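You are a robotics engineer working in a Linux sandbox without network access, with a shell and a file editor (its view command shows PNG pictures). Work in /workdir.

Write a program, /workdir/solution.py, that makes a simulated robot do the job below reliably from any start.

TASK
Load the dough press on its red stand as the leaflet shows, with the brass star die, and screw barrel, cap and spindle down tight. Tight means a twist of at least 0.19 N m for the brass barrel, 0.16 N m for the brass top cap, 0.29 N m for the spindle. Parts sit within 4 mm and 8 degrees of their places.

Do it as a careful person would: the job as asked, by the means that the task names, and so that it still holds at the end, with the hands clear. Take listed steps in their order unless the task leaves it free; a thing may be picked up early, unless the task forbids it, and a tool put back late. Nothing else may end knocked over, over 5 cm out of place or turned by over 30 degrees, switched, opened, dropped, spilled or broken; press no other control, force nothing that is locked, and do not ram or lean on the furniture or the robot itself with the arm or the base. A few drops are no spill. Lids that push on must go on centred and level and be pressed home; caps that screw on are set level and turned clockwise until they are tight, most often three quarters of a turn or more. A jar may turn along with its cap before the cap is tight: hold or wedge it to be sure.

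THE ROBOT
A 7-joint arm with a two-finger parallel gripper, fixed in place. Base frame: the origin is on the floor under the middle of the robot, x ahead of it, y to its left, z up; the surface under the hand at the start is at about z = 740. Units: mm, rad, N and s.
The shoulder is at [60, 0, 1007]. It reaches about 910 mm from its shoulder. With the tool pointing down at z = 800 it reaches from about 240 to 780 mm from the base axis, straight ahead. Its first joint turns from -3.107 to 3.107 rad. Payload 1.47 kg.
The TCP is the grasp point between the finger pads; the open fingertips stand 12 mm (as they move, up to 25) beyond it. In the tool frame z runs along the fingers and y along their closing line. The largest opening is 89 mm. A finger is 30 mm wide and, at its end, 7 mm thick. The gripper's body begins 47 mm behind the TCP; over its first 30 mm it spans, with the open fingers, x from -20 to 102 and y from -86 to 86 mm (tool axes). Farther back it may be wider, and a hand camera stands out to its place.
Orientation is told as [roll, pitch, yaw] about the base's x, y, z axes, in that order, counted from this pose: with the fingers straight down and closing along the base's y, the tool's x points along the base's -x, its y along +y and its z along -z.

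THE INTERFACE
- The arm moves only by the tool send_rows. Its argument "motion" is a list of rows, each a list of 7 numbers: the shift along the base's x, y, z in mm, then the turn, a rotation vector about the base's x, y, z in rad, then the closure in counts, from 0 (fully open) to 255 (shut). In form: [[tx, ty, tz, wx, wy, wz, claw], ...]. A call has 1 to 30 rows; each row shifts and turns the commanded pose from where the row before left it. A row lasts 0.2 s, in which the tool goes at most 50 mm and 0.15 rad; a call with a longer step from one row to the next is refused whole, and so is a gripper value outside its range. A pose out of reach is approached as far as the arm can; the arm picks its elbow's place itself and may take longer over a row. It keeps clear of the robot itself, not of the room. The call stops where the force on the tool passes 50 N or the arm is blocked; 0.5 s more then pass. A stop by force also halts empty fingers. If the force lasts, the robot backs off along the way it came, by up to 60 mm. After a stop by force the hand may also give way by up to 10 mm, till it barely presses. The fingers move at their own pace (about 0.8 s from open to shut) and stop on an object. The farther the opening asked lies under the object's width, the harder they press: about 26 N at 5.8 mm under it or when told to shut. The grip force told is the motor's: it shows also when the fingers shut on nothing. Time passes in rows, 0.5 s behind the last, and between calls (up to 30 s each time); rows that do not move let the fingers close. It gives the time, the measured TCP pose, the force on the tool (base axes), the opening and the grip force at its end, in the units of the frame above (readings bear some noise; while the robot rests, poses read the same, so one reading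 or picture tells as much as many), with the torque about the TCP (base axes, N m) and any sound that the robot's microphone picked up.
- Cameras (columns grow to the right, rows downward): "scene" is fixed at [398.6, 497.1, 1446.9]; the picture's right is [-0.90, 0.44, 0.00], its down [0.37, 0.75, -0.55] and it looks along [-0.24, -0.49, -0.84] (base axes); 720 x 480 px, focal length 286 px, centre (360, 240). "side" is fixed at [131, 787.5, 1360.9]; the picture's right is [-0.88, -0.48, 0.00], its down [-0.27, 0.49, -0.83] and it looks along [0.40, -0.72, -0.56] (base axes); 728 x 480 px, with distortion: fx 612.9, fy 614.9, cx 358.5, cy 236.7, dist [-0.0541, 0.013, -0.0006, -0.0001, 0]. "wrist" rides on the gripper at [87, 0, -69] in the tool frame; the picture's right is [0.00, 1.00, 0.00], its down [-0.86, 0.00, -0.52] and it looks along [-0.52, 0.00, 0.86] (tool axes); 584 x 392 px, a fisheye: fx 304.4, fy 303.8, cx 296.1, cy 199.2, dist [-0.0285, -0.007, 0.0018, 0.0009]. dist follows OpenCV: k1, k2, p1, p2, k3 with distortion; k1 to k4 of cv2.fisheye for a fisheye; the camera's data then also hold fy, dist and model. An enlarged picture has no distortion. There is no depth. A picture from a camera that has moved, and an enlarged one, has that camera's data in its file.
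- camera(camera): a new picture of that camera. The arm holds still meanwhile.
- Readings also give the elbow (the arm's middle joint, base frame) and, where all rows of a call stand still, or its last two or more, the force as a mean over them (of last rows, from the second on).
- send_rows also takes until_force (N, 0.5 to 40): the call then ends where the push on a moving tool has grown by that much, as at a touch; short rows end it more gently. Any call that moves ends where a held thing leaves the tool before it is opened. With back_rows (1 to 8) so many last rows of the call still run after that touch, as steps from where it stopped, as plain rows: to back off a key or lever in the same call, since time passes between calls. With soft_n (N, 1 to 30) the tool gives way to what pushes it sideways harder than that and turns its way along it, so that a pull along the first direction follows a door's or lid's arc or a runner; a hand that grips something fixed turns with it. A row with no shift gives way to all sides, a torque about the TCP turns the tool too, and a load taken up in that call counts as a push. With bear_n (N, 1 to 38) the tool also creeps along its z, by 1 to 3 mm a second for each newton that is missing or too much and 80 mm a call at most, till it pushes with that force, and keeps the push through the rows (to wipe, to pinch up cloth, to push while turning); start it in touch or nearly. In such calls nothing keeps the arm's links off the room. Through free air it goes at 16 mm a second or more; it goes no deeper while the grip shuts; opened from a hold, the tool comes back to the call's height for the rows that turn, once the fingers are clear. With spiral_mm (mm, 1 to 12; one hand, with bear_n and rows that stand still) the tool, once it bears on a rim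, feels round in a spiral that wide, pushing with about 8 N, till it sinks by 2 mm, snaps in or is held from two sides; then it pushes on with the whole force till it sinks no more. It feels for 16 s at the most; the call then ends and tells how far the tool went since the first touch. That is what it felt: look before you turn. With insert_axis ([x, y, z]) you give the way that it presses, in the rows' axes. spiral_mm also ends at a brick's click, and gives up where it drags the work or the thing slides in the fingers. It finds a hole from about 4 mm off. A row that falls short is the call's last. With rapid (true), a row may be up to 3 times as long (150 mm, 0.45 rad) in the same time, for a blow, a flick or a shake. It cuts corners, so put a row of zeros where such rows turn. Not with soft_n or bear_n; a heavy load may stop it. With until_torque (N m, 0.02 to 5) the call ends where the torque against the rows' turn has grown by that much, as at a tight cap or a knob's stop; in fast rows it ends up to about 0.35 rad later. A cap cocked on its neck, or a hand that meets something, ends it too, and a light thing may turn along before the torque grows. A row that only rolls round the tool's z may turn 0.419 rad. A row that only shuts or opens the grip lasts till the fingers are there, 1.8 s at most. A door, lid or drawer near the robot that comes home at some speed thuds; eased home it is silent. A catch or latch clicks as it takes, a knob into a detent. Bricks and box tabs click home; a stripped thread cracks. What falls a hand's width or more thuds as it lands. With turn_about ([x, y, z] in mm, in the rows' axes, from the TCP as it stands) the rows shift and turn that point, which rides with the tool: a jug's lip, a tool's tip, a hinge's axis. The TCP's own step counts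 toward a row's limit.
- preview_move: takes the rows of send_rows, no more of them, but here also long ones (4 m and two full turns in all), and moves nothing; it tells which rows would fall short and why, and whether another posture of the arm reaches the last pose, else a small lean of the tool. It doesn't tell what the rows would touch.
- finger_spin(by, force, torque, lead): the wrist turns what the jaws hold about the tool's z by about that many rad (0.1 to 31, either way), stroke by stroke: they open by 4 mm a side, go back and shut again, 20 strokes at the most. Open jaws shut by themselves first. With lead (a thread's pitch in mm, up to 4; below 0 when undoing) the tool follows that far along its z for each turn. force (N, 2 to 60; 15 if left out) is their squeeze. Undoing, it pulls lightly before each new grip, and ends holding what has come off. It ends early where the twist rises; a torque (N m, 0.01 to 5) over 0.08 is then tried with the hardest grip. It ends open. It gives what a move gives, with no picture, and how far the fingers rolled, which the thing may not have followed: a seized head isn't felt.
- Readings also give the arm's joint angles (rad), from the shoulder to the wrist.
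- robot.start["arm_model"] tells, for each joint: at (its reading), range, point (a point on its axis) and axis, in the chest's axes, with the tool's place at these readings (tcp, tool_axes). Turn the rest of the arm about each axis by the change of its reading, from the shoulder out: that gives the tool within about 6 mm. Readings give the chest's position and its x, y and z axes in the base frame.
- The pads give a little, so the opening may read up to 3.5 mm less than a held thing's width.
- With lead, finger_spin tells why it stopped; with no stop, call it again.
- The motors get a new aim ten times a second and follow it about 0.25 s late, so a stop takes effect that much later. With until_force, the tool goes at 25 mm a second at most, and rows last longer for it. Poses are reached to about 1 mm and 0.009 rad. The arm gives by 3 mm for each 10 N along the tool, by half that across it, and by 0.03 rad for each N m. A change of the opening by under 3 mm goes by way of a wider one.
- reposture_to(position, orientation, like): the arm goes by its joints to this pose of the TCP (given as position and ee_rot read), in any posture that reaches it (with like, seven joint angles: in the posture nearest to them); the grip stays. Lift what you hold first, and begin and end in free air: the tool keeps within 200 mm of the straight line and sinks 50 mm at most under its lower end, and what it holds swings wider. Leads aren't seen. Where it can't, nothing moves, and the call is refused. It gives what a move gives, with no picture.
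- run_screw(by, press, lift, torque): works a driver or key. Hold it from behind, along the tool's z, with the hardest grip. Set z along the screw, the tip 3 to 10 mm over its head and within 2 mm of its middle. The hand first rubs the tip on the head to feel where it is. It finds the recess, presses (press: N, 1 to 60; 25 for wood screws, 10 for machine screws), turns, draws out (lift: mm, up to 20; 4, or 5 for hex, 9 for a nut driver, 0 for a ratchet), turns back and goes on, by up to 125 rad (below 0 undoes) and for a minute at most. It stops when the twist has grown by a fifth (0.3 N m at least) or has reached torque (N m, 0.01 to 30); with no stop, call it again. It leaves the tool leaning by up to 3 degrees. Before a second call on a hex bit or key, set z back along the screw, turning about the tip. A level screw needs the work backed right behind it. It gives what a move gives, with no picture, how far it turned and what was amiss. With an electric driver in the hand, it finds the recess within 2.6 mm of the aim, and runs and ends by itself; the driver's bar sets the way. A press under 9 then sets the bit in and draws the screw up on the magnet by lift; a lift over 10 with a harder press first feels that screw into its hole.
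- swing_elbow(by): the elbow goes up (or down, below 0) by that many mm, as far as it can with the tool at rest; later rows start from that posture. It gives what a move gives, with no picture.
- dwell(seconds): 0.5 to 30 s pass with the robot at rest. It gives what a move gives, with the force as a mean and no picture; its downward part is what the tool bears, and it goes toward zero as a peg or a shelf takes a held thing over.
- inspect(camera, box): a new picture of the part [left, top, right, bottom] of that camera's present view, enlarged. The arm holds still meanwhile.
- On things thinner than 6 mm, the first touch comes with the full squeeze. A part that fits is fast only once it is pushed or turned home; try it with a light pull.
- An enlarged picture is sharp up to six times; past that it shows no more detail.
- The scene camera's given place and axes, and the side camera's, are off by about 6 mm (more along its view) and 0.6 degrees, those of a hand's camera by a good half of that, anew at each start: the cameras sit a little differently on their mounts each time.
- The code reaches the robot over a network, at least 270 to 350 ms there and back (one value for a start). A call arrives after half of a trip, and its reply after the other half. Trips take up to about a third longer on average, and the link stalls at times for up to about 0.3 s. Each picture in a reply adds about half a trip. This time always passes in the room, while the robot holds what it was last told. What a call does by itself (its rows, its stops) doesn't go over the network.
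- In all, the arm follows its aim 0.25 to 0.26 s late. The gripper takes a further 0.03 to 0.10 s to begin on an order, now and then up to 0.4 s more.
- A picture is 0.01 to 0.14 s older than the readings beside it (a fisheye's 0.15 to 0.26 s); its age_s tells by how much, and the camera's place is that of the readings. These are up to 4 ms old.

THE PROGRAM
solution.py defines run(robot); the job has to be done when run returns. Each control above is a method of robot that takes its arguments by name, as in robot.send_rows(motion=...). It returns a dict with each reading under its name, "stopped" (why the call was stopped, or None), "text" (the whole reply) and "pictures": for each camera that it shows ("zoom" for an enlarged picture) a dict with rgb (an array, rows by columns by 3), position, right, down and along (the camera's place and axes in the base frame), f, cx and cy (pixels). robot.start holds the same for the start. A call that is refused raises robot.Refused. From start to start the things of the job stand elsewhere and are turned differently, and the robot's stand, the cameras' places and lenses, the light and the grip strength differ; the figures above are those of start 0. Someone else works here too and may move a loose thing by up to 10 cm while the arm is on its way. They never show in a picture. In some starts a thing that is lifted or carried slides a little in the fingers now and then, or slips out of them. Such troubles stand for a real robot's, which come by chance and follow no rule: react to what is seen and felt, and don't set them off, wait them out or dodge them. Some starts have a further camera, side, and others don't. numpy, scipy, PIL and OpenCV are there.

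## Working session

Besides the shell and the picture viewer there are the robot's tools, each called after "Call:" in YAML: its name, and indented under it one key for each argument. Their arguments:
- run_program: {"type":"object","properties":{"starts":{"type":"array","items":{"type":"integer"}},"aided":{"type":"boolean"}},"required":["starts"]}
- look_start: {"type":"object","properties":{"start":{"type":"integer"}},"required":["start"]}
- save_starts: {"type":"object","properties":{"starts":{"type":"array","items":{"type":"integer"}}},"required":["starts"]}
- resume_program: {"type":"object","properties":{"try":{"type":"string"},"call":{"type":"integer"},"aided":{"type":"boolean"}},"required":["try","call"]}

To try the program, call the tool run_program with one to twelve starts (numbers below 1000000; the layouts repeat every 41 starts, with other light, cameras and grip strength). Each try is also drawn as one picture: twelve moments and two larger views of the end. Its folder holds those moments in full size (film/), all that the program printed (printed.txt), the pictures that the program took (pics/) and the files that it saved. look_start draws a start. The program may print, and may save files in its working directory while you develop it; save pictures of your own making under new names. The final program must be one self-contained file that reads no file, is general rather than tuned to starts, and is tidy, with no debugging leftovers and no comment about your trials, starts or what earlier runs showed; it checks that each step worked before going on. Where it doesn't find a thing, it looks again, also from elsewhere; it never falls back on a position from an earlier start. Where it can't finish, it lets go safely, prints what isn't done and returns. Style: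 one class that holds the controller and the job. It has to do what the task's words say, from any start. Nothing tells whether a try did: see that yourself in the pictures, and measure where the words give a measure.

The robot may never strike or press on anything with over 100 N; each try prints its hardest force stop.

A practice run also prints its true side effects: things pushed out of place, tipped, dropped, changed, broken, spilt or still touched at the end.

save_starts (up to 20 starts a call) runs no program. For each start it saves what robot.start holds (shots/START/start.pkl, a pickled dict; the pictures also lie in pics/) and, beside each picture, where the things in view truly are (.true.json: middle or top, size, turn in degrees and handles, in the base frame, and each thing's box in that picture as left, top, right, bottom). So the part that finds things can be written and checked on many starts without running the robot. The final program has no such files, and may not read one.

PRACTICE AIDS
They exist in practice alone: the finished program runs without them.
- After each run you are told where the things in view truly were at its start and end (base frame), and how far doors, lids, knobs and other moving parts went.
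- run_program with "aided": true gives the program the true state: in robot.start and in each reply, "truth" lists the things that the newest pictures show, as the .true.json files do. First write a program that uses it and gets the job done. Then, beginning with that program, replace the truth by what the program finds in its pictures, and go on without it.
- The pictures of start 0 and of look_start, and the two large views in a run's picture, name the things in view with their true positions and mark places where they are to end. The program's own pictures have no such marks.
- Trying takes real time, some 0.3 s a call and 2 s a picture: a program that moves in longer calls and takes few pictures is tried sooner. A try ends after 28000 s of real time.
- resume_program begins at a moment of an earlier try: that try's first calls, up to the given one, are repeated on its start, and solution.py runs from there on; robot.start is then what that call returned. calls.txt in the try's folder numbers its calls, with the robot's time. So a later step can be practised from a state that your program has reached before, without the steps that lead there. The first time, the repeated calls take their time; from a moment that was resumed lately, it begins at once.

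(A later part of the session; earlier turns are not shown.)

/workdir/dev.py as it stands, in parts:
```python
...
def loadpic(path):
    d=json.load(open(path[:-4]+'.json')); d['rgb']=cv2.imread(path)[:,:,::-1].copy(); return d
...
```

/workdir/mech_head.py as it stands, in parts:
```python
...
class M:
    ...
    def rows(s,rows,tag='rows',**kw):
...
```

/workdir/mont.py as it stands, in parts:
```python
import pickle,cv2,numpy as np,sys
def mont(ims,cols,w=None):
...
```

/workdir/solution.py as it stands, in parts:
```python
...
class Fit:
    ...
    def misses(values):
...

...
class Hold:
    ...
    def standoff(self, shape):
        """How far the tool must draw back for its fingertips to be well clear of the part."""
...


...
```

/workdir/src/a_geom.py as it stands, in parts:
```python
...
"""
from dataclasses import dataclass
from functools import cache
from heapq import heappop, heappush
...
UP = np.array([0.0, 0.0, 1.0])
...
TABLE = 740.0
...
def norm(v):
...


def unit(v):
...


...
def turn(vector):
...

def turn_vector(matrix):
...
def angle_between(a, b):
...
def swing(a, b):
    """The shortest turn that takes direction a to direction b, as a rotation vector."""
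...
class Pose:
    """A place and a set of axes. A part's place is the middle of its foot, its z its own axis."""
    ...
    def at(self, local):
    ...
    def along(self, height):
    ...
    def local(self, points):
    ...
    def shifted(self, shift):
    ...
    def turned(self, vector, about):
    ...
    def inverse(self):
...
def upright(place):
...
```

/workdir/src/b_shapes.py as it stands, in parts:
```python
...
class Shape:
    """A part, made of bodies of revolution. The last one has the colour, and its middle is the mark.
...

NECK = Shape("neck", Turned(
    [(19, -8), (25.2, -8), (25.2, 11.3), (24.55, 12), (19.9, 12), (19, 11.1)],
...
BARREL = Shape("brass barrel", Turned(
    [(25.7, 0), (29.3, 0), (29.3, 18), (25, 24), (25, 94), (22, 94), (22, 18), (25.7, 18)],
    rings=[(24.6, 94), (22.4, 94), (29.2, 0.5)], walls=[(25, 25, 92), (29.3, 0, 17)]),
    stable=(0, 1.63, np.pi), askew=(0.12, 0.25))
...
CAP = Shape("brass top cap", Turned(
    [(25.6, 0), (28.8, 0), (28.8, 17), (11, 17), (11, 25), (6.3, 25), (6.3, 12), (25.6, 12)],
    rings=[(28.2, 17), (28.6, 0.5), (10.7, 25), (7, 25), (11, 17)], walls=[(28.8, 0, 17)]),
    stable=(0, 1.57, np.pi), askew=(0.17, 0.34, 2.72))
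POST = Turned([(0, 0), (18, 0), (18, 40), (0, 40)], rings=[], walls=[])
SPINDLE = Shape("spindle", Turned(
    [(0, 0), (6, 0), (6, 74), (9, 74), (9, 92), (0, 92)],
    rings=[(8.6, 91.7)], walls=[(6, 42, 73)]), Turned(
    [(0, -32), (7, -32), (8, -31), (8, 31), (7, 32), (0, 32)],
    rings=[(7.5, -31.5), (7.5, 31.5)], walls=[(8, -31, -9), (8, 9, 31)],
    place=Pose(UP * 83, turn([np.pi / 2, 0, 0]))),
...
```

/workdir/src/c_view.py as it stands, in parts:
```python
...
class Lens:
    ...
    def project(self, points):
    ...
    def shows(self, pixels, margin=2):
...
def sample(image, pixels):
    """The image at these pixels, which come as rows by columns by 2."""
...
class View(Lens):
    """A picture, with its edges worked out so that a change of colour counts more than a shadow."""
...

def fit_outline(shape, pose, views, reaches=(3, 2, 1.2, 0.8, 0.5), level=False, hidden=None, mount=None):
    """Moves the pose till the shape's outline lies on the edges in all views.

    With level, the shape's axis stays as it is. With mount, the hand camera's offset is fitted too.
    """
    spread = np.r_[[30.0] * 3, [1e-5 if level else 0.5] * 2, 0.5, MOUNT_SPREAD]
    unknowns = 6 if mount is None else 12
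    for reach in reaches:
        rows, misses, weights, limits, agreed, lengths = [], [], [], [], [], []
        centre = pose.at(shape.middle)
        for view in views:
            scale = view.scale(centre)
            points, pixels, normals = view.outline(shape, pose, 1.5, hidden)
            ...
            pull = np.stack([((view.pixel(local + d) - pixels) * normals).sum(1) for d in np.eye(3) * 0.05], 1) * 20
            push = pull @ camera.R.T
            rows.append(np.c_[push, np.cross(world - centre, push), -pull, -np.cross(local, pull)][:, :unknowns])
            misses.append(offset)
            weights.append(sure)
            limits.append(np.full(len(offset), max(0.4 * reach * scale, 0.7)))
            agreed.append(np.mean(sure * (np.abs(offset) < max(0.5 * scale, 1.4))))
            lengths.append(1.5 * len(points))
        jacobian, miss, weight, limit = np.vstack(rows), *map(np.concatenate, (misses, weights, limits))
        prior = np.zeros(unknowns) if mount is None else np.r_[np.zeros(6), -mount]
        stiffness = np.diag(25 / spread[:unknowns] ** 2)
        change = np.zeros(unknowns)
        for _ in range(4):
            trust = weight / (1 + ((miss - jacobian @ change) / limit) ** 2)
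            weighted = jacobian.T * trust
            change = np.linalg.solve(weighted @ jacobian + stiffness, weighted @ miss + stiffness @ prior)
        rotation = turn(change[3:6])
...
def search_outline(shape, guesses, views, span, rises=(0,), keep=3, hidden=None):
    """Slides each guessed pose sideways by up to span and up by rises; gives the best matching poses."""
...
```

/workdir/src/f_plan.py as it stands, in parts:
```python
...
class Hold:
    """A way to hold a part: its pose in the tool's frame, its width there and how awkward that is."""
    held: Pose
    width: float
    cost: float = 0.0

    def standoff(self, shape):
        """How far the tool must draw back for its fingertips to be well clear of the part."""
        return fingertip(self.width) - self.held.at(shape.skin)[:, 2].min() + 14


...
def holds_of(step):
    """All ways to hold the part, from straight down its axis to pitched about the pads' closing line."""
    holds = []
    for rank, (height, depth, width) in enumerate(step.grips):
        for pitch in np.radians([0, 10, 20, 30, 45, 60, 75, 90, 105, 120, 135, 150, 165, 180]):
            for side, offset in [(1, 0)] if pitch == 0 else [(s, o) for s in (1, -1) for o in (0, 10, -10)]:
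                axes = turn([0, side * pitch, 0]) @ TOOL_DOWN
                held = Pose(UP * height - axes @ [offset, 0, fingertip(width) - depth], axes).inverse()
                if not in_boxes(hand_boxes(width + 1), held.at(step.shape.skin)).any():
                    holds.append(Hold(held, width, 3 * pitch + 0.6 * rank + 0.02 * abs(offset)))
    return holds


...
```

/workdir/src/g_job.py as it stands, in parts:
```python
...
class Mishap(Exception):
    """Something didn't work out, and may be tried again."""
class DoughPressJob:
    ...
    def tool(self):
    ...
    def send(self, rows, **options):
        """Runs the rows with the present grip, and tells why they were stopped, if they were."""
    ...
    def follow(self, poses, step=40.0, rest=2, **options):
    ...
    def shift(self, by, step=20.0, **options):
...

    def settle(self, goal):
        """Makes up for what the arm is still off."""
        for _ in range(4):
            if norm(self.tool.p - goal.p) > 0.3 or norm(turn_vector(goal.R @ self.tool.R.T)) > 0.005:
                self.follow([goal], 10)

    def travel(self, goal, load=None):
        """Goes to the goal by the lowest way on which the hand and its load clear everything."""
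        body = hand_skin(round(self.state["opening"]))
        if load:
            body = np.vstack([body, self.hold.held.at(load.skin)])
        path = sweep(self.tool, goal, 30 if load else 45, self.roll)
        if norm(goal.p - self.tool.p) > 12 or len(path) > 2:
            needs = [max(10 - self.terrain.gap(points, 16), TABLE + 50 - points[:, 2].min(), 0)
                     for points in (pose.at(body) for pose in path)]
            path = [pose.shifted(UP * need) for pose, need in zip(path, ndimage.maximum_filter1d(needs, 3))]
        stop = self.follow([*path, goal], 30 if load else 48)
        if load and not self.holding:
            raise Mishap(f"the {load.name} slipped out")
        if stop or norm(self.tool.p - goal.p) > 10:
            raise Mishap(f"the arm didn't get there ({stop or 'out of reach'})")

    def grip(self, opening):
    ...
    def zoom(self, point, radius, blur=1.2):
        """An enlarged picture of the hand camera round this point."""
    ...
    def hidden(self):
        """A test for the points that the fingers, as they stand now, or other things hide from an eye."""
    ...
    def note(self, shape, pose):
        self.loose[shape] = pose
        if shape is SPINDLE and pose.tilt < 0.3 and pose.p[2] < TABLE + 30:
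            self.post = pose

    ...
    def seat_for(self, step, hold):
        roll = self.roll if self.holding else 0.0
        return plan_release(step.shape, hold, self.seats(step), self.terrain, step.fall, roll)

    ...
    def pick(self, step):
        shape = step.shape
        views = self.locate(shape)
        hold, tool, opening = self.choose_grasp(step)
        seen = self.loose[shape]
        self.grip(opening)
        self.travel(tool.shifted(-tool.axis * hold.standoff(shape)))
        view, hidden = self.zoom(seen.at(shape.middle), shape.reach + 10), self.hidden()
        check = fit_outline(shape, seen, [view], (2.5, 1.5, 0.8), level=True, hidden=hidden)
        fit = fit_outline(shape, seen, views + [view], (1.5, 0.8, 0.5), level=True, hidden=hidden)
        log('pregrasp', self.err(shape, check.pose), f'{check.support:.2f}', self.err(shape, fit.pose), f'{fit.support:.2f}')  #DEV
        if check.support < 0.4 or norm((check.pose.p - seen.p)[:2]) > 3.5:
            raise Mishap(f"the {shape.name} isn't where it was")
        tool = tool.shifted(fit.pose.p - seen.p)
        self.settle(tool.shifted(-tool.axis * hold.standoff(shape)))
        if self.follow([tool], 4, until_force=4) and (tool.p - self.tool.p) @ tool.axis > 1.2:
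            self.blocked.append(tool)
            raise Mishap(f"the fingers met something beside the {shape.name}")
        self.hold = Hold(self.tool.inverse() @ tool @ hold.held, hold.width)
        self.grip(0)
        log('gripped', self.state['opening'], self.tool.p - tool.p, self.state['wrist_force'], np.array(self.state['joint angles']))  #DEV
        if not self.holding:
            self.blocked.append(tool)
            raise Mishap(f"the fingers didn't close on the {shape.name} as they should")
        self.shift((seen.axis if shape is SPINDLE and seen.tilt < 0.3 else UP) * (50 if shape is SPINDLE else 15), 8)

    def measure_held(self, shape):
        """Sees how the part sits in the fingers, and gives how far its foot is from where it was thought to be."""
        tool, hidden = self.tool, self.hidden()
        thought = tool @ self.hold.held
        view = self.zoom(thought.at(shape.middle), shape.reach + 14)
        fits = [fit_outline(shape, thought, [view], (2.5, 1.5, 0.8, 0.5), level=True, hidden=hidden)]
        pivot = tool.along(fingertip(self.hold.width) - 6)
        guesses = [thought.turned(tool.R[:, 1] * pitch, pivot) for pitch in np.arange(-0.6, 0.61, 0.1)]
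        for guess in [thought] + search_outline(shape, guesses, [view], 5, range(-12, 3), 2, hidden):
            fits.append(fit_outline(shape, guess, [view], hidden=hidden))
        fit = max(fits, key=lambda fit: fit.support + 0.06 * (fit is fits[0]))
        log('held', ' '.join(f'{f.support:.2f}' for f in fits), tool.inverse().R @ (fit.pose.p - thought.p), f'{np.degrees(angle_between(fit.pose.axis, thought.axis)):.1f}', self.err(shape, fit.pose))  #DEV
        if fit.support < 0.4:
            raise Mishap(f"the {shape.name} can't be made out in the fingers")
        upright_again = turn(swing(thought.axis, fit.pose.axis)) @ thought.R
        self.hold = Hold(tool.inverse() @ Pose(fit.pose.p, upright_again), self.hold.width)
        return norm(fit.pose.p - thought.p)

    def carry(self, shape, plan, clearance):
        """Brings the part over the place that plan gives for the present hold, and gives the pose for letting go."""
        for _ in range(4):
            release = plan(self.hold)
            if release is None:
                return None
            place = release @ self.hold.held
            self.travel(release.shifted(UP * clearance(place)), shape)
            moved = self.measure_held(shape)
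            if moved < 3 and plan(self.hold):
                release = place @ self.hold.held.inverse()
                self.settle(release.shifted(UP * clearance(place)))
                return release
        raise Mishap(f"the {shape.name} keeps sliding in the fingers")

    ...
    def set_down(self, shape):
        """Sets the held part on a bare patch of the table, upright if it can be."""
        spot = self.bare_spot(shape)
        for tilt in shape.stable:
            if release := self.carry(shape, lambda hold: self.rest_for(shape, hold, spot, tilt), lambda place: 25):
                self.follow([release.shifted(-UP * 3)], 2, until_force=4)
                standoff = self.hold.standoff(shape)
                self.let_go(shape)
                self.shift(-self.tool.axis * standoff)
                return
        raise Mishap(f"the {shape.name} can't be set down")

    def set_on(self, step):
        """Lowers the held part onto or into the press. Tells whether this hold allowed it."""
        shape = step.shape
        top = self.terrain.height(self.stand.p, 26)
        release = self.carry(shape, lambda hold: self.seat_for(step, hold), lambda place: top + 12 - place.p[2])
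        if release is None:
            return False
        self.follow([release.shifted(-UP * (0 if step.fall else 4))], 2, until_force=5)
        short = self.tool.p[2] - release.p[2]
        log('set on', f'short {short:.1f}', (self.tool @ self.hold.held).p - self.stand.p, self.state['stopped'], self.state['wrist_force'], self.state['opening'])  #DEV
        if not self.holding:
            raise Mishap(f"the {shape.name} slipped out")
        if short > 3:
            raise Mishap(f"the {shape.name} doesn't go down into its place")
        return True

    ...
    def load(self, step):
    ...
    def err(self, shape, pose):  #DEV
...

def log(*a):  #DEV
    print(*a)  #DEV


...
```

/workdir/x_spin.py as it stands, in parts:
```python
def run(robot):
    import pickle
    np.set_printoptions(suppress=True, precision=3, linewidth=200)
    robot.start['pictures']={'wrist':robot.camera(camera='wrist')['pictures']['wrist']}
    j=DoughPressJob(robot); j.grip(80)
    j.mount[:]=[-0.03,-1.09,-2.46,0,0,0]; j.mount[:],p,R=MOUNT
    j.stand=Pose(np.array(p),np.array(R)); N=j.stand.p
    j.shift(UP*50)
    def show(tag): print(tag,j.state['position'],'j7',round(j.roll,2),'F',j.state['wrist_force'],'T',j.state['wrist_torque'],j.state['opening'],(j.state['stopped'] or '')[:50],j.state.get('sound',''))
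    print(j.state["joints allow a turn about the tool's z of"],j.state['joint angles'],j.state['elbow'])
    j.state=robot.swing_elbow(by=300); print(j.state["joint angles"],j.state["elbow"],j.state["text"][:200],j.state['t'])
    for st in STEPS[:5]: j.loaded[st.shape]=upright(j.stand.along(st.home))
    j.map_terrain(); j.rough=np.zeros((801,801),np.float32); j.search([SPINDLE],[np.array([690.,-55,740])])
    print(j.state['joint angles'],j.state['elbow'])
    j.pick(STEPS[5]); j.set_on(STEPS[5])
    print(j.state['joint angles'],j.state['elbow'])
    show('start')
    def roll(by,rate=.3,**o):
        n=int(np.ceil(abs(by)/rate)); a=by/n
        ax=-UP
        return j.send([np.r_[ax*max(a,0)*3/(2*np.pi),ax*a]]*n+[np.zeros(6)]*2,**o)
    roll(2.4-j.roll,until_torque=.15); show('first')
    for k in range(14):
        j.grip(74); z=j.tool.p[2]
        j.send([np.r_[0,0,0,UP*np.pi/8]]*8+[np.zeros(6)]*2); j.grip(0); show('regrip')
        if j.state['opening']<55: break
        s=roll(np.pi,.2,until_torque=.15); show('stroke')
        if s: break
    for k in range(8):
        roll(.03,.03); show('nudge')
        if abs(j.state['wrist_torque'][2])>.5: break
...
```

View /workdir/v/m1.png

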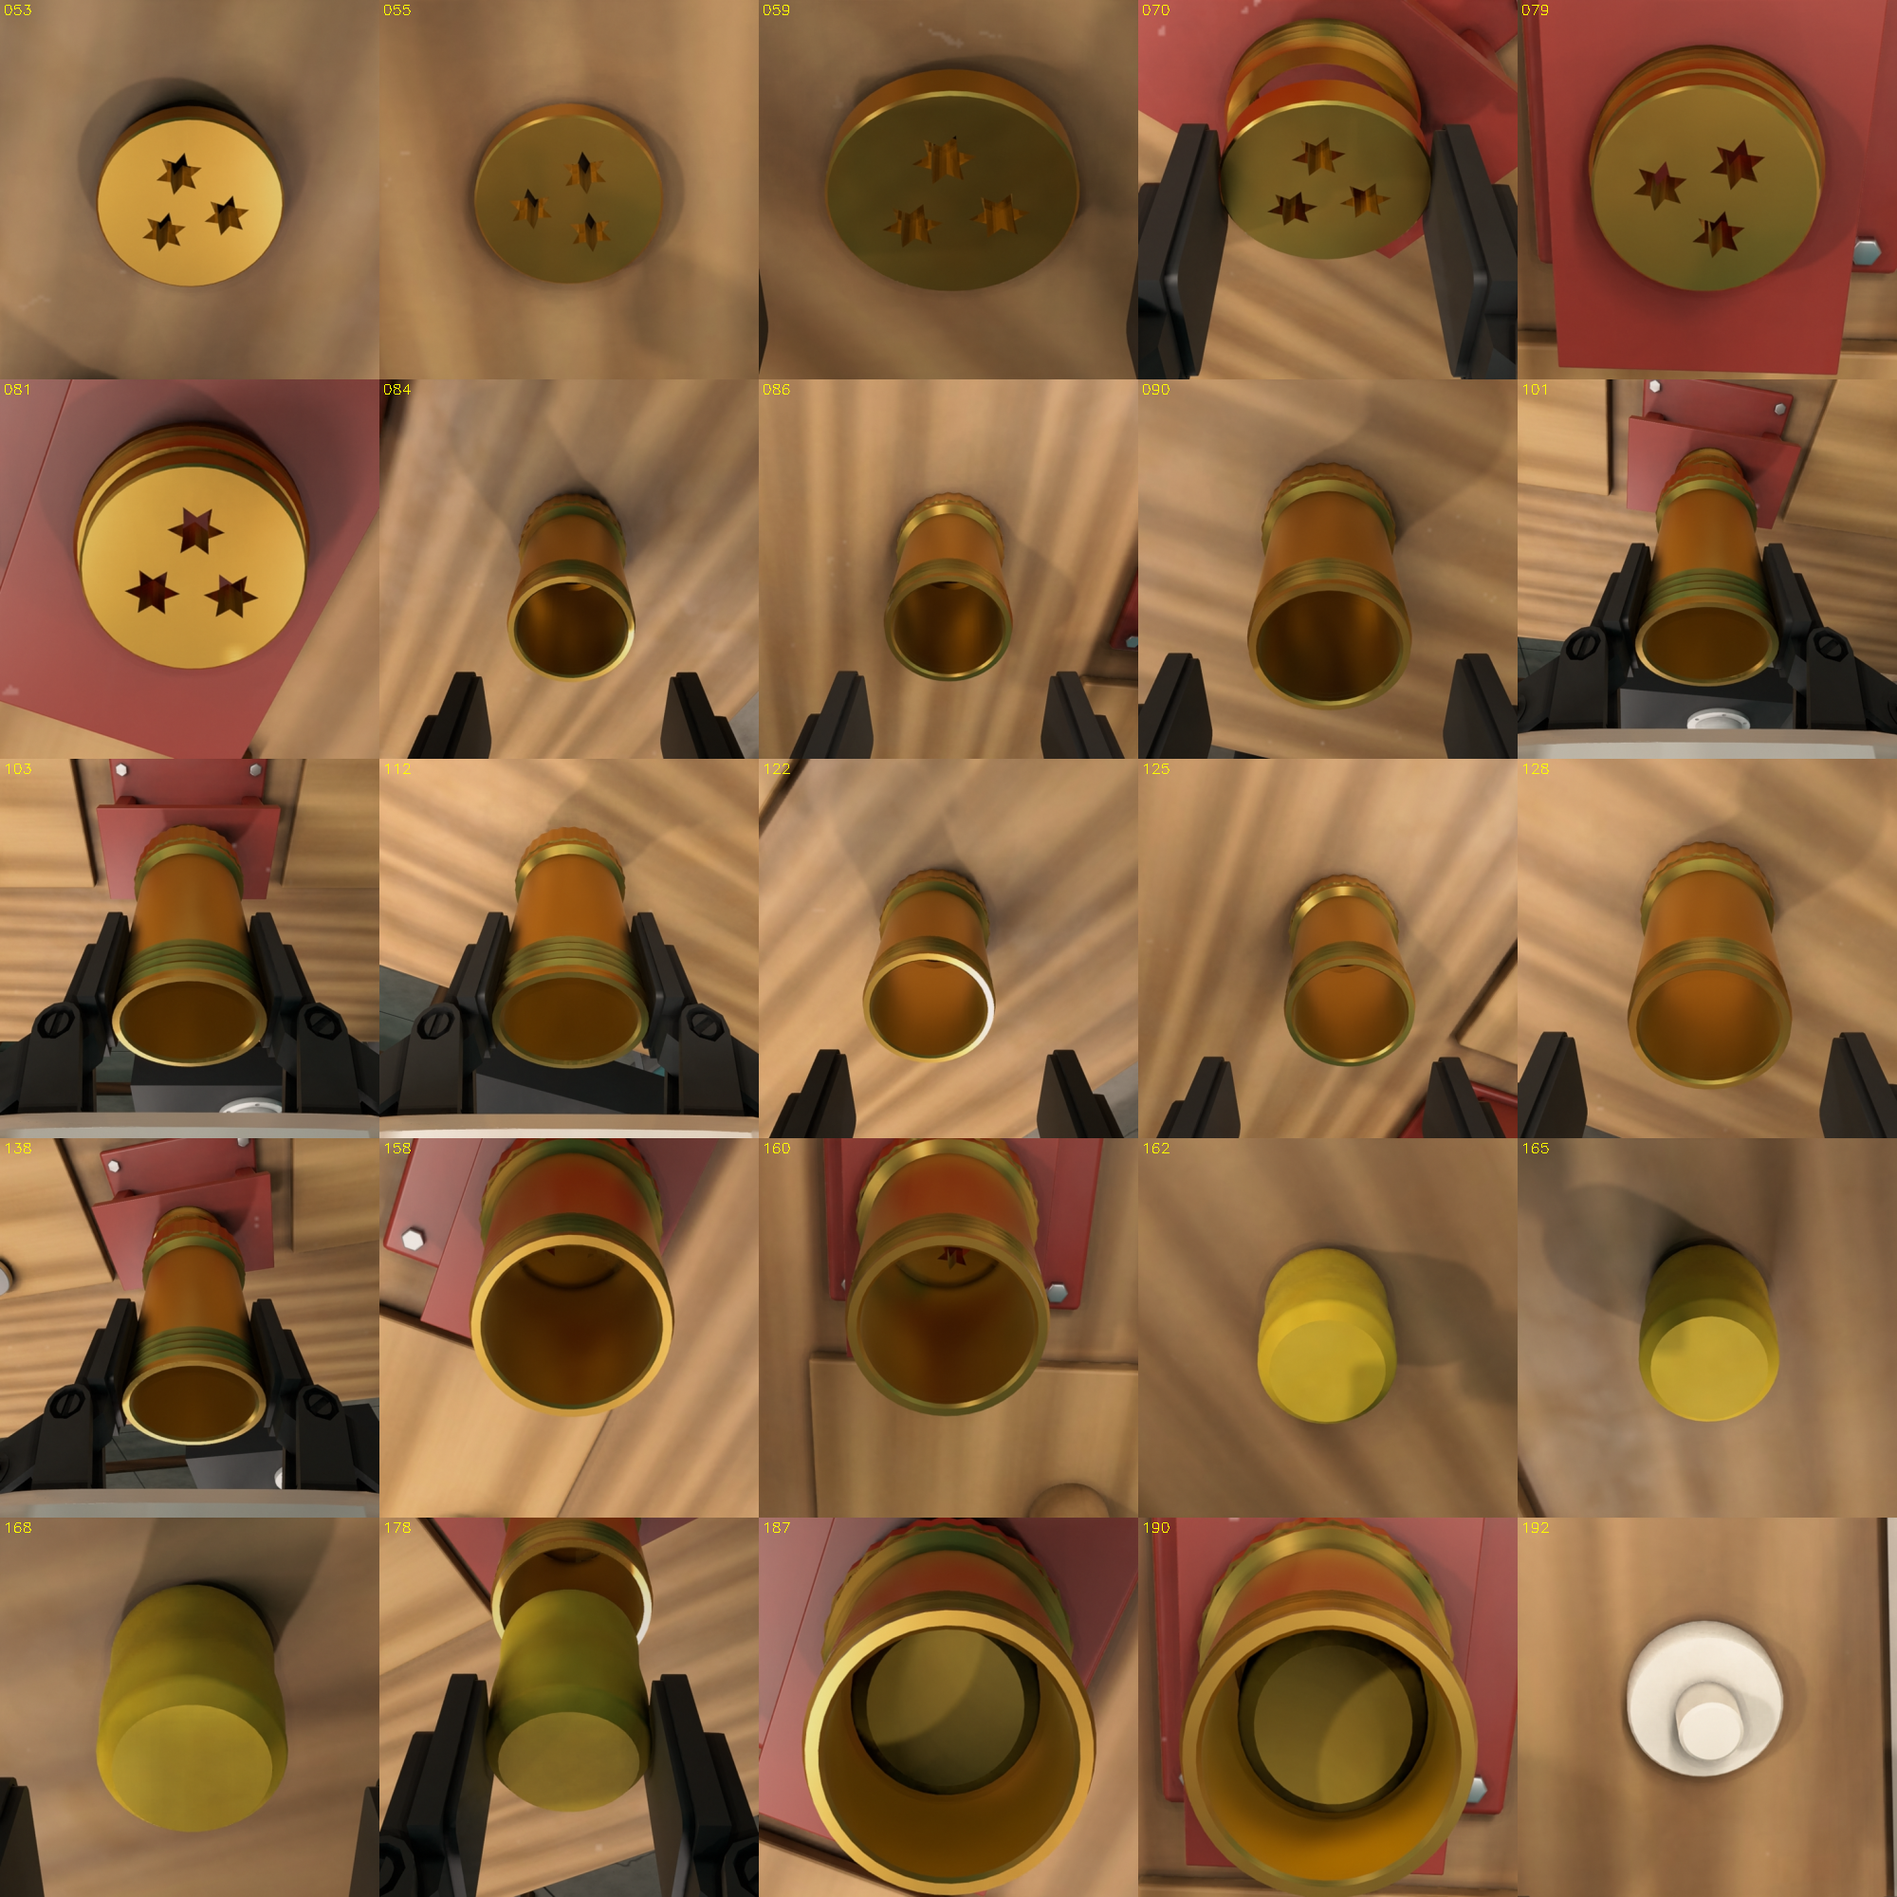

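```bash
cd /workdir && cat > t2.py <<'E'
from dev import *
mount,sp,sR=pickle.load(open('state3.pkl','rb'))
def V(k,r='016'): return View(loadpic(glob.glob(f'runs/{r}_*/pics/{k:03d}_zoom.png')[0]),mount)
def ringmap(shape,groups,rs,hs):
    M=np.zeros((len(hs),len(rs))); N=np.zeros_like(M); a=np.linspace(0,2*np.pi,90,endpoint=False)
    for views,pose in groups:
        for v in views:
            gx,gy=(cv2.Sobel(v.tone,cv2.CV_32F,*o)/8 for o in ((1,0),(0,1)))
            eye=pose.local(v.pose.p); face=np.cos(a-np.arctan2(eye[1],eye[0]))
            for i,h in enumerate(hs):
                P=np.stack([rs[:,None]*np.cos(a),rs[:,None]*np.sin(a),np.full((len(rs),90),h)],-1)
                u=v.project(pose.at(P)); t=unit(np.roll(u,-1,1)-np.roll(u,1,1))
                g=np.linalg.norm(sample(gx,u)*t[...,1:]-sample(gy,u)*t[...,:1],axis=2)
                ok=v.shows(u)&((face>0.15)|(h>shape.height-1.5))
                M[i]+=(ok*g/(g+.02)).sum(1); N[i]+=ok.sum(1)
    return M/np.maximum(N,1)
def fit(shape,c,ks,r='016'):
    W=[V(k,r) for k in ks]; f=fit_outline(shape,upright(np.array(c)-shape.middle),W,level=True); print(shape.name,f.pose.p,f.support); return W,f.pose
ims=[]
for shape,groups,rs,hs in ((BARREL,[fit(BARREL,(457,117,787),(84,86,90)),fit(BARREL,(620,120,851),(158,160,187,190))],np.arange(19,33,.1),np.arange(-3,98,.1)),
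   (CAP,[fit(CAP,(759,-174,752.5),(221,223,227)),fit(CAP,(620,120,898),(254,256))],np.arange(3,33,.1),np.arange(-3,29,.1))):
    M=ringmap(shape,groups,rs,hs)
    pk=(M==ndimage.maximum_filter(M,9))&(M>.3)
    print([(round(float(rs[j]),1),round(float(hs[i]),1),round(float(M[i,j]),2)) for i,j in zip(*np.nonzero(pk))])
    im=cv2.applyColorMap(np.clip(M/.7*255,0,255).astype(np.uint8)[::-1],cv2.COLORMAP_TURBO)
    for r,h in shape.bodies[0].rings: cv2.circle(im,(int((r-rs[0])*10),int(len(hs)-1-(h-hs[0])*10)),3,(255,255,255),1)
    ims.append(im)
ims+= [cv2.resize(cv2.imread(f),(500,500)) for f in ('runs/016_start3/pics/273_zoom.png','runs/019_start3/pics/307_zoom.png')]
M=np.zeros((1010,1460,3),np.uint8); M[:,:140]=ims[0]; M[:320,150:450]=ims[1]; M[:500,460:960]=ims[2]; M[:500,960:]=ims[3]
M[505:1005,460:960]=cv2.resize(cv2.imread('runs/016_start3/pics/236_zoom.png'),(500,500)); M[505:1005,960:]=cv2.resize(cv2.imread('runs/016_start3/pics/264_zoom.png'),(500,500))
cv2.imwrite('v/m1.png',M)
E
python t2.py
```

```text
brass barrel [457.638 117.156 740.08 ] 0.8000084757804871
brass barrel [620.067 120.47  802.787] 0.7787141799926758
brass top cap [ 759.    -173.996  740.401] 0.8342983722686768
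brass top cap [620.272 120.488 885.802] 0.8141844272613525
[(23.3, -3.0, 0.6), (20.0, -2.9, 0.5), (22.7, -1.7, 0.59), (20.4, -1.2, 0.5), (22.8, -1.2, 0.59), (23.7, 1.8, 0.59), (29.7, 2.5, 0.84), (24.8, 5.8, 0.58), (25.6, 10.1, 0.56), (29.6, 16.3, 0.79), (19.0, 18.4, 0.31), (29.2, 19.4, 0.75), (29.9, 20.2, 0.75), (29.0, 23.4, 0.81), (25.2, 25.4, 0.79), (27.5, 35.3, 0.57), (27.7, 36.3, 0.57), (19.1, 36.6, 0.33), (30.3, 40.2, 0.55), (25.4, 40.8, 0.51), (30.4, 41.0, 0.55), (19.5, 41.1, 0.34), (19.9, 44.0, 0.34), (25.5, 44.8, 0.49), (19.0, 44.9, 0.33), (20.0, 44.9, 0.34), (22.1, 45.6, 0.3), (30.8, 46.1, 0.52), (19.1, 48.9, 0.35), (20.6, 49.3, 0.35), (19.3, 49.6, 0.34), (20.9, 50.0, 0.35), (21.0, 50.6, 0.35), (19.0, 53.6, 0.36), (20.0, 55.2, 0.36), (20.1, 55.7, 0.36), (25.4, 55.7, 0.45), (21.7, 55.8, 0.37), (21.9, 56.5, 0.37), (32.9, 58.4, 0.45), (19.0, 59.0, 0.43), (25.4, 59.1, 0.45), (22.6, 61.5, 0.38), (19.2, 62.9, 0.48), (25.4, 63.7, 0.43), (30.9, 64.8, 0.34), (25.4, 65.2, 0.42), (19.0, 66.7, 0.49), (30.7, 66.7, 0.34), (25.4, 66.9, 0.42), (29.6, 68.3, 0.35), (25.4, 68.7, 0.42), (19.0, 69.5, 0.51), (21.1, 70.7, 0.55), (31.4, 71.0, 0.33), (27.5, 71.3, 0.32), (28.4, 71.6, 0.32), (25.4, 72.7, 0.42), (22.1, 73.2, 0.55), (21.5, 73.6, 0.56), (30.3, 74.7, 0.33), (32.9, 74.7, 0.32), (31.7, 76.0, 0.32), (27.3, 76.8, 0.31), (19.1, 77.4, 0.62), (31.0, 79.3, 0.32), (22.5, 80.1, 0.5), (27.3, 80.1, 0.3), (31.1, 81.2, 0.32), (19.8, 81.7, 0.65), (22.8, 82.4, 0.51), (25.3, 82.6, 0.82), (20.3, 84.0, 0.63), (20.6, 85.5, 0.64), (20.8, 86.7, 0.64), (23.7, 87.2, 0.57), (25.3, 88.2, 0.61), (23.9, 88.4, 0.58), (25.3, 91.2, 0.66), (21.0, 92.4, 0.8), (24.2, 92.4, 0.75), (23.1, 92.5, 0.52), (21.2, 93.6, 0.84), (24.2, 94.9, 0.81), (21.9, 95.0, 0.84), (27.0, 95.0, 0.32), (20.4, 96.0, 0.62), (20.7, 97.9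, 0.58), (22.5, 97.9, 0.58)]
[(4.0, -3.0, 0.66), (5.8, 1.3, 0.65), (29.1, 1.7, 0.76), (29.2, 2.2, 0.76), (3.0, 5.4, 0.59), (5.7, 11.7, 0.53), (6.0, 12.4, 0.53), (6.2, 12.9, 0.53), (28.3, 13.6, 0.77), (29.1, 16.4, 0.79), (28.2, 17.2, 0.83), (3.8, 17.9, 0.81), (12.0, 17.9, 0.88), (5.5, 21.6, 0.89), (6.3, 23.4, 0.88), (10.5, 23.4, 0.83), (24.7, 23.5, 0.34), (6.5, 24.3, 0.85), (11.1, 25.4, 0.76), (7.3, 25.8, 0.88), (31.1, 26.6, 0.36), (22.2, 27.7, 0.31), (21.8, 28.2, 0.31), (4.5, 28.7, 0.6), (9.0, 28.9, 0.4), (21.1, 28.9, 0.3)]
```

View /workdir/v/m1.png

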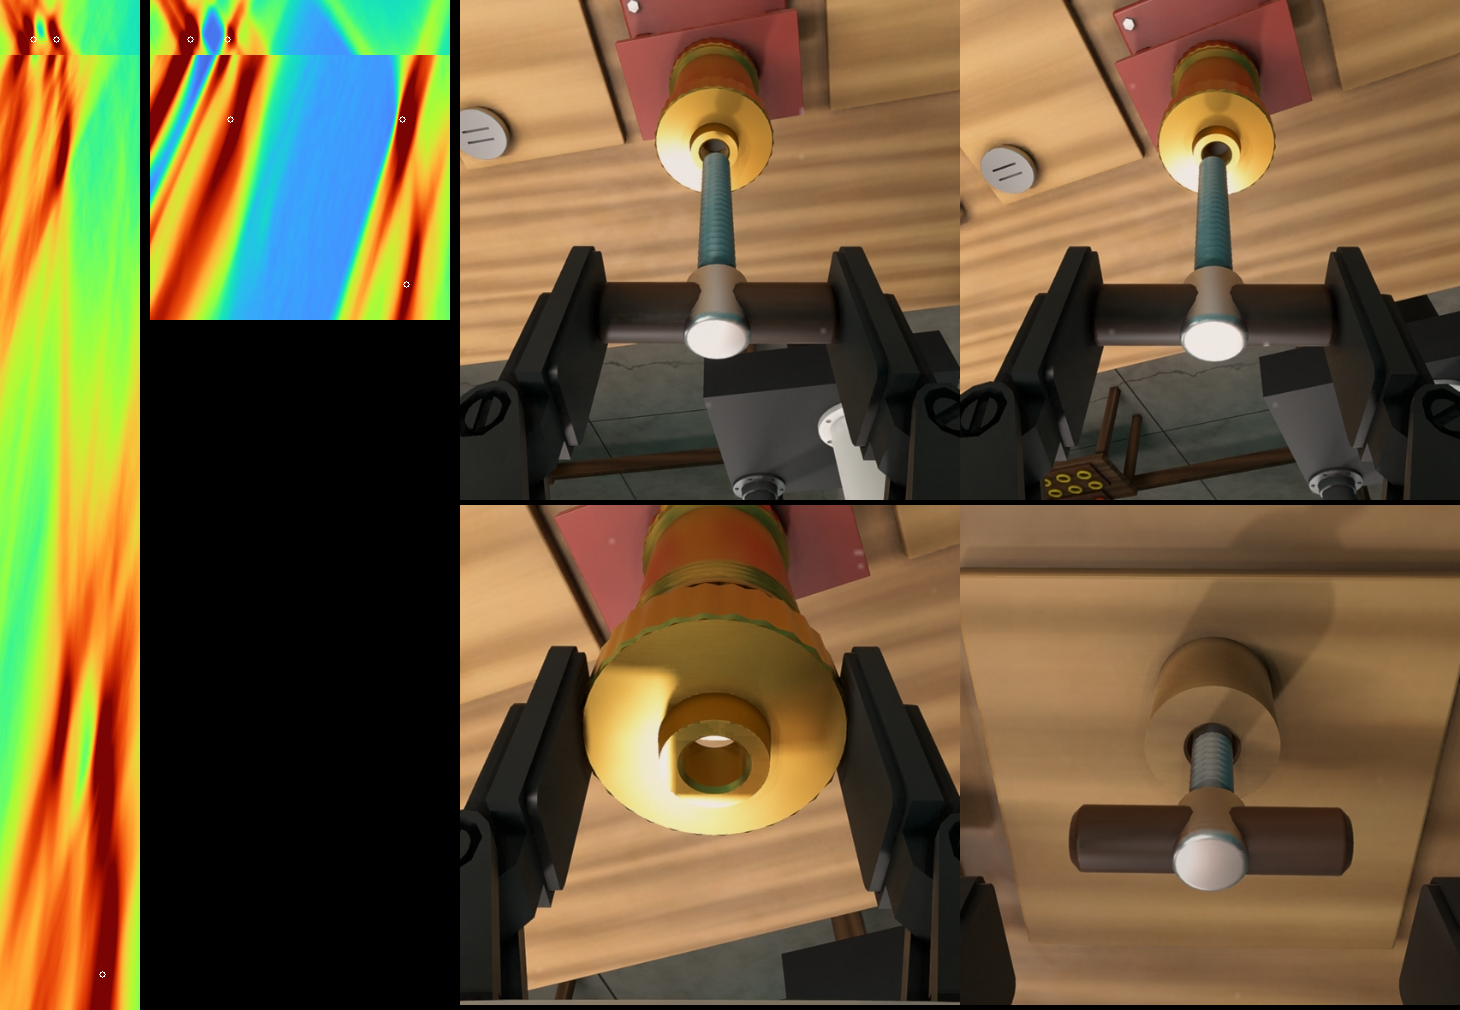

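```bash
cd /workdir && python - <<'E'
p='src/b_shapes.py'; s=open(p).read()
s=s.replace("rings=[(24.6, 94), (22.4, 94), (29.2, 0.5)], walls=[(25, 25, 92), (29.3, 0, 17)]","rings=[(24.3, 94), (21.9, 94), (25.3, 82.4), (25.2, 25.2), (29.3, 0.5)], walls=[(25.1, 26, 92), (29.3, 0, 20)]")
s=s.replace("[(25.7, 0), (29.3, 0), (29.3, 18), (25, 24), (25, 94), (22, 94), (22, 18), (25.7, 18)]","[(25.7, 0), (29.3, 0), (29.3, 21), (25, 25), (25, 94), (22, 94), (22, 18), (25.7, 18)]")
s=s.replace('''    [(0, 0), (6, 0), (6, 74), (9, 74), (9, 92), (0, 92)],
    rings=[(8.6, 91.7)], walls=[(6, 42, 73)])''','''    [(0, 0), (4.8, 0), (6, 1.5), (6, 74), (9, 74), (9, 92), (0, 92)],
    rings=[(8.6, 91.7), (9, 74.3), (5.6, 1)], walls=[(6, 3, 73)])''')
s=s.replace('''SPINDLE = Shape("spindle"''','''SPINDLE = Spindle("spindle"''')
s=s.replace('''NECK = Shape(''','''class Spindle(Shape):
    @staticmethod
    def in_post(pose):
        return pose.tilt < 0.3 and pose.p[2] < TABLE + 25

    def outline(self, pose, eye, spacing):
        points, tangents = super().outline(pose, eye, spacing)
        seen = points[:, 2] > (42 if self.in_post(pose) else -1)
        return points[seen], tangents[seen]


NECK = Shape(''')
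open(p,'w').write(s)
p='src/c_view.py'; s=open(p).read()
s=s.replace("level=False, hidden=None, mount=None):","level=False, hidden=None, ties=(), mount=None):")
s=s.replace('''    With level, the shape's axis stays as it is. With mount, the hand camera's offset is fitted too.
''','''    With level, the shape's axis stays as it is. Ties (height on the axis, place, direction, play) keep a
    point of the shape near a place in one direction. With mount, the hand camera's offset is fitted too.
''')
s=s.replace('''        jacobian, miss, weight, limit =''','''        for height, place, direction, play in ties:
            rows.append(np.r_[direction, np.cross(pose.along(height) - centre, direction)][None] / play)
            misses.append([(place - pose.along(height)) @ direction / play])
            weights.append([25.0])
            limits.append([4.0])
        jacobian, miss, weight, limit =''')
open(p,'w').write(s)
p='src/f_plan.py'; s=open(p).read()
s=s.replace('''    """A way to hold a part: its pose in the tool's frame, its width there and how awkward that is."""
    held: Pose
    width: float
''','''    """A way to hold a part: its pose in the tool's frame, where it is pinched, its width there and a cost."""
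    held: Pose
    height: float
    width: float
''').replace("Hold(held, width, 3","Hold(held, height, width, 3")
open(p,'w').write(s)
p='src/a_geom.py'; s=open(p).read()
s=s.replace("import dataclass\n","import dataclass, replace\n")
open(p,'w').write(s)
p='src/g_job.py'; s=open(p).read()
s=s.replace("if shape is SPINDLE and pose.tilt < 0.3 and pose.p[2] < TABLE + 30:","if shape is SPINDLE and shape.in_post(pose):")
s=s.replace('''        self.hold = Hold(self.tool.inverse() @ tool @ hold.held, hold.width)
        self.grip(0)
''','''        self.grip(0)
        self.hold = replace(hold, held=hold.held.shifted(self.tool.local(tool.p) * [1, 0, 1]))
''')
s=s.replace("(seen.axis if shape is SPINDLE and seen.tilt < 0.3 else UP) * (50 if shape is SPINDLE else 15), 8)","seen.axis * 50 if shape is SPINDLE and shape.in_post(seen) else UP * 15, 8)")
a=s.index("        tool, hidden = self.tool, self.hidden()\n"); b=s.index("    def carry(")
s=s[:a]+'''        tool, hidden, height = self.tool, self.hidden(), self.hold.height
        thought = tool @ self.hold.held
        view = self.zoom(thought.at(shape.middle), shape.reach + 14)
        pinch, (sideways, closing, _) = thought.along(height), tool.R.T
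        ties = [(height, pinch, sideways, 1.0)] + [(h, thought.along(h), closing, 0.2) for h in (0, shape.height)]
        guesses = [thought.turned(closing * pitch, pinch) for pitch in np.arange(-0.6, 0.61, 0.05)]
        guesses = [thought] + search_outline(shape, guesses, [view], 3, range(-12, 3), 3, hidden)
        fits = [fit_outline(shape, guess, [view], (2, 1.2, 0.8, 0.5), hidden=hidden, ties=ties) for guess in guesses]
        fit = max(fits, key=lambda fit: fit.support - 0.012 * norm(fit.pose.along(height) - pinch))
        log('held', ' '.join(f'{f.support:.2f}' for f in fits), tool.inverse().R @ (fit.pose.along(height) - pinch), f'{np.degrees(angle_between(fit.pose.axis, thought.axis)):.1f}', self.err(shape, fit.pose))  #DEV
        if fit.support < 0.4:
            raise Mishap(f"the {shape.name} can't be made out in the fingers")
        seen = Pose(fit.pose.p, turn(swing(thought.axis, fit.pose.axis)) @ thought.R)
        self.hold = replace(self.hold, held=tool.inverse() @ seen)
        return norm(seen.p - thought.p)

'''+s[b:]
s=s.replace("top + 12 - place.p[2]","top + 14 + 0.2 * shape.height - place.p[2]")
s=s.replace("roll = self.roll if self.holding else 0.0","roll = -2.6 if step.shape is SPINDLE else self.roll if self.holding else 0.0")
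s=s.replace("> 0.3 or norm(turn_vector(goal.R @ self.tool.R.T)) > 0.005:","> 0.5 or norm(turn_vector(goal.R @ self.tool.R.T)) > 0.007:")
s=s.replace("                self.follow([goal], 10)\n","                self.follow([goal], 10)\n                log('  settle', self.tool.p - goal.p, turn_vector(goal.R @ self.tool.R.T) * 1000) if VERBOSE else 0  #DEV\n")
s=s.replace("def log(*a):  #DEV","VERBOSE = 0  #DEV\ndef log(*a):  #DEV")
open(p,'w').write(s)
p='x_spin.py'; s=open(p).read()
s=s.replace("    import pickle\n","    global VERBOSE; VERBOSE=1\n")
s=s.replace("    roll(2.4-j.roll,until_torque=.15); show('first')\n","""    j.zoom(N+UP*110,20)
    roll(2.4-j.roll,bear_n=3); show('first')
    j.zoom(N+UP*110,20)
    s=j.shift(UP*3,1,until_force=4); show('pull')
    if not s: return
    j.shift(-UP*1.5); show('back')
""")
open(p,'w').write(s)
E
cat src/[a-g]_*.py x_spin.py > solution.py
```

```text
(no output)
```

Call:
resume_program:
  try: "016_start3"
  call: 241
  aided: true

```text
start 3: the program ran to its end; ended at 808 s after 33 calls; force stops 0; side effects: dp spindle is still touched; picture: runs/020_start3/film.png
truly, at the start (base frame, mm): brass star die middle [451.0, 17.0, 746.0], turned -151.0 degrees; dough roll middle [476.0, -180.0, 764.0], turned 84.0 degrees; white piston middle [782.0, 110.0, 753.0], turned 7.0 degrees; brass barrel middle [457.0, 117.0, 787.0], turned -69.0 degrees; brass top cap middle [759.0, -174.0, 752.0], turned -27.0 degrees; spindle middle [690.0, -55.0, 796.0], turned -90.0 degrees
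truly, at the end (base frame, mm): brass barrel middle [620.0, 120.0, 851.0], turned -131.0 degrees; brass top cap middle [620.0, 120.0, 898.0], turned -27.0 degrees; spindle middle [620.0, 120.0, 951.0], turned 173.0 degrees; die board middle [645.0, 285.0, 745.0], turned -90.0 degrees; spindle board middle [645.0, -55.0, 765.0], turned -90.0 degrees; steel ribbon die middle [595.0, 327.0, 755.0], turned -90.0 degrees; press leaflet middle [939.0, 23.0, 873.0], turned -84.0 degrees; orange laddu middle [590.0, 440.0, 763.0], turned -176.0 degrees; cup of fried rings middle [663.0, 440.0, 760.0], turned -35.0 degrees; cup of fried coils middle [736.0, 440.0, 760.0], turned 106.0 degrees; steel saucer middle [615.0, -225.0, 746.0], turned 90.0 degrees
[2.967, -3.491] [2.468, -0.878, -1.623, 1.356, -0.88, 1.676, 0.291] [268.7, -99.4, 1193.8]
[2.747, -0.461, -2.337, 1.398, -0.33, 1.429, 0.002] [224.5, -28.1, 1254.2] t: 720.5
position: [623.5, 117.2, 1027.0]
ee_rot: [0.0, -0.009, -2.737]
wrist_force: [-0.6, 0.6, 0.1]
wrist_torque: [0.03, -0.02, 0.0]
opening: 80.2
grip_force: 0.1
joint angles: [2.747, -0.461, -2.33 720.5
[2.48, -0.44, -2.496, 1.241, -0.267, 1.443, 1.597] [207.4, -73.3, 1255.3]
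examine spindle [1.1 -0.4 -0.3 t5/5] [0.5 0.3 0.9 t5/5] sup 0.67 col 0.69
grasp hold 0.00 lean 0.09 open 78 via None crowd 0.0 risk 0.00 [574.868   1.098   0.254]
pregrasp [-0.9 0.2 -0.6 t5/5] 0.78 [0.1 -0.3 0.5 t5/5] 0.74
  settle [-0.468 -0.419  0.642] [-1.664  1.114 -0.485]
  settle [ 0.032 -1.419 -0.458] [-1.664  1.114 -0.485]
  settle [-0.068  1.281  0.742] [10.198 -4.151  0.76 ]
  settle [ 0.032 -0.019 -0.358] [-1.664  1.115  0.515]
gripped 64.1 [ 0.278 -1.047 -0.29 ] [-0.1, -0.3, -0.9] [ 2.464 -0.906 -2.293  1.344 -0.592  1.199  0.613]
held 0.74 0.74 0.73 0.67 [-0.211  0.031 -0.224] 0.3 [-0.1 0.8 0.3 t0/1]
  settle [ 0.094  0.192 -1.329] [-1.215  1.629 -2.078]
  settle [ 0.494 -0.808  0.371] [-3.092  2.314 -0.091]
  settle [-0.406 -0.408 -0.029] [ 2.031 -7.    -0.054]
  settle [ 0.394  0.092 -0.029] [-1.213  1.63  -0.078]
set on short -0.0 [  0.484  -0.184 105.975] stopped in row 21: the force on the tool changed by as much as was asked; the commanded pose now lies on the row's line, as far along as the tool got [-0.6, 0.0, 0.4] 64.1
[2.416, -0.883, -1.628, 1.466, -0.887, 1.587, -2.066] [265.8, -114.7, 1187.9]
start [619.2, 120.3, 1001.4] j7 -2.07 F [-0.6, 0.0, 0.4] T [-0.01, -0.03, 0.02] 64.1 stopped in row 21: the force on the tool changed b 
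first [619.8, 119.3, 999.2] j7 2.12 F [0.4, -1.9, 2.0] T [0.01, 0.0, -0.03] 64.1  
pull [619.8, 119.4, 999.2] j7 2.12 F [1.7, -2.2, -2.6] T [0.0, -0.09, 0.06] 64.1
```

```bash
cd /workdir && head -n 22 runs/020_start3/printed.txt | cut -c1-220 | tail -n 16
```

```text
opening: 80.2
grip_force: 0.1
joint angles: [2.747, -0.461, -2.33 720.5
[2.48, -0.44, -2.496, 1.241, -0.267, 1.443, 1.597] [207.4, -73.3, 1255.3]
examine spindle [1.1 -0.4 -0.3 t5/5] [0.5 0.3 0.9 t5/5] sup 0.67 col 0.69
grasp hold 0.00 lean 0.09 open 78 via None crowd 0.0 risk 0.00 [574.868   1.098   0.254]
pregrasp [-0.9 0.2 -0.6 t5/5] 0.78 [0.1 -0.3 0.5 t5/5] 0.74
  settle [-0.468 -0.419  0.642] [-1.664  1.114 -0.485]
  settle [ 0.032 -1.419 -0.458] [-1.664  1.114 -0.485]
  settle [-0.068  1.281  0.742] [10.198 -4.151  0.76 ]
  settle [ 0.032 -0.019 -0.358] [-1.664  1.115  0.515]
gripped 64.1 [ 0.278 -1.047 -0.29 ] [-0.1, -0.3, -0.9] [ 2.464 -0.906 -2.293  1.344 -0.592  1.199  0.613]
held 0.74 0.74 0.73 0.67 [-0.211  0.031 -0.224] 0.3 [-0.1 0.8 0.3 t0/1]
  settle [ 0.094  0.192 -1.329] [-1.215  1.629 -2.078]
  settle [ 0.494 -0.808  0.371] [-3.092  2.314 -0.091]
  settle [-0.406 -0.408 -0.029] [ 2.031 -7.    -0.054]
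```

```bash
cd /workdir && python - <<'E'
p='src/g_job.py'; s=open(p).read()
a=s.index("    def settle("); b=s.index("    def travel(")
s=s[:a]+'''    def settle(self, goal):
        """Makes up for what the arm is off, by less each time, as each move ends with some scatter."""
        self.follow([goal], 10)
        for share in (1 / 2, 1 / 3):
            miss = np.r_[goal.p - self.tool.p, turn_vector(goal.R @ self.tool.R.T)]
            self.send([share * miss] + [np.zeros(6)] * 2)

    def feel(self, by, step, force):
        """Shifts the tool from where it was told to be till it meets something, and tells whether it did."""
        pieces = int(np.ceil(norm(by) / step))
        return bool(self.send([np.r_[by / pieces, 0, 0, 0]] * pieces + [np.zeros(6)] * 2, until_force=force))

'''+s[b:]
s=s.replace('''        self.settle(tool.shifted(-tool.axis * hold.standoff(shape)))
        if self.follow([tool], 4, until_force=4) and''','''        self.settle(tool.shifted(-tool.axis * hold.standoff(shape)))
        if self.feel(tool.axis * hold.standoff(shape), 4, 4) and''')
s=s.replace('''                self.settle(release.shifted(UP * clearance(place)))
                return release
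''','''                self.settle(release.shifted(UP * clearance(place)))
                return release
''')
s=s.replace("self.follow([release.shifted(-UP * 3)], 2, until_force=4)","self.feel(-UP * 29, 2, 4)")
s=s.replace('''        self.follow([release.shifted(-UP * (0 if step.fall else 4))], 2, until_force=5)
''','''        self.feel(-UP * (self.tool.p[2] - release.p[2] + (0 if step.fall else 4)), 2, 5)
''')
open(p,'w').write(s)
p='x_spin.py'; s=open(p).read()
s=s.replace("""    s=j.shift(UP*3,1,until_force=4); show('pull')
    if not s: return
    j.shift(-UP*1.5); show('back')
""","""    j.send([np.r_[0,0,1,0,0,0]]*4+[np.zeros(6)]*3); show('pull'); print(j.state.get('mean force'))
    j.send([np.r_[0,0,-1,0,0,0]]*3+[np.zeros(6)]*3); show('back')
""").replace("VERBOSE=1","VERBOSE=0").replace("    j.state=robot.swing_elbow","    #")
open(p,'w').write(s)
E
cat src/[a-g]_*.py x_spin.py > solution.py
```

```text
(no output)
```

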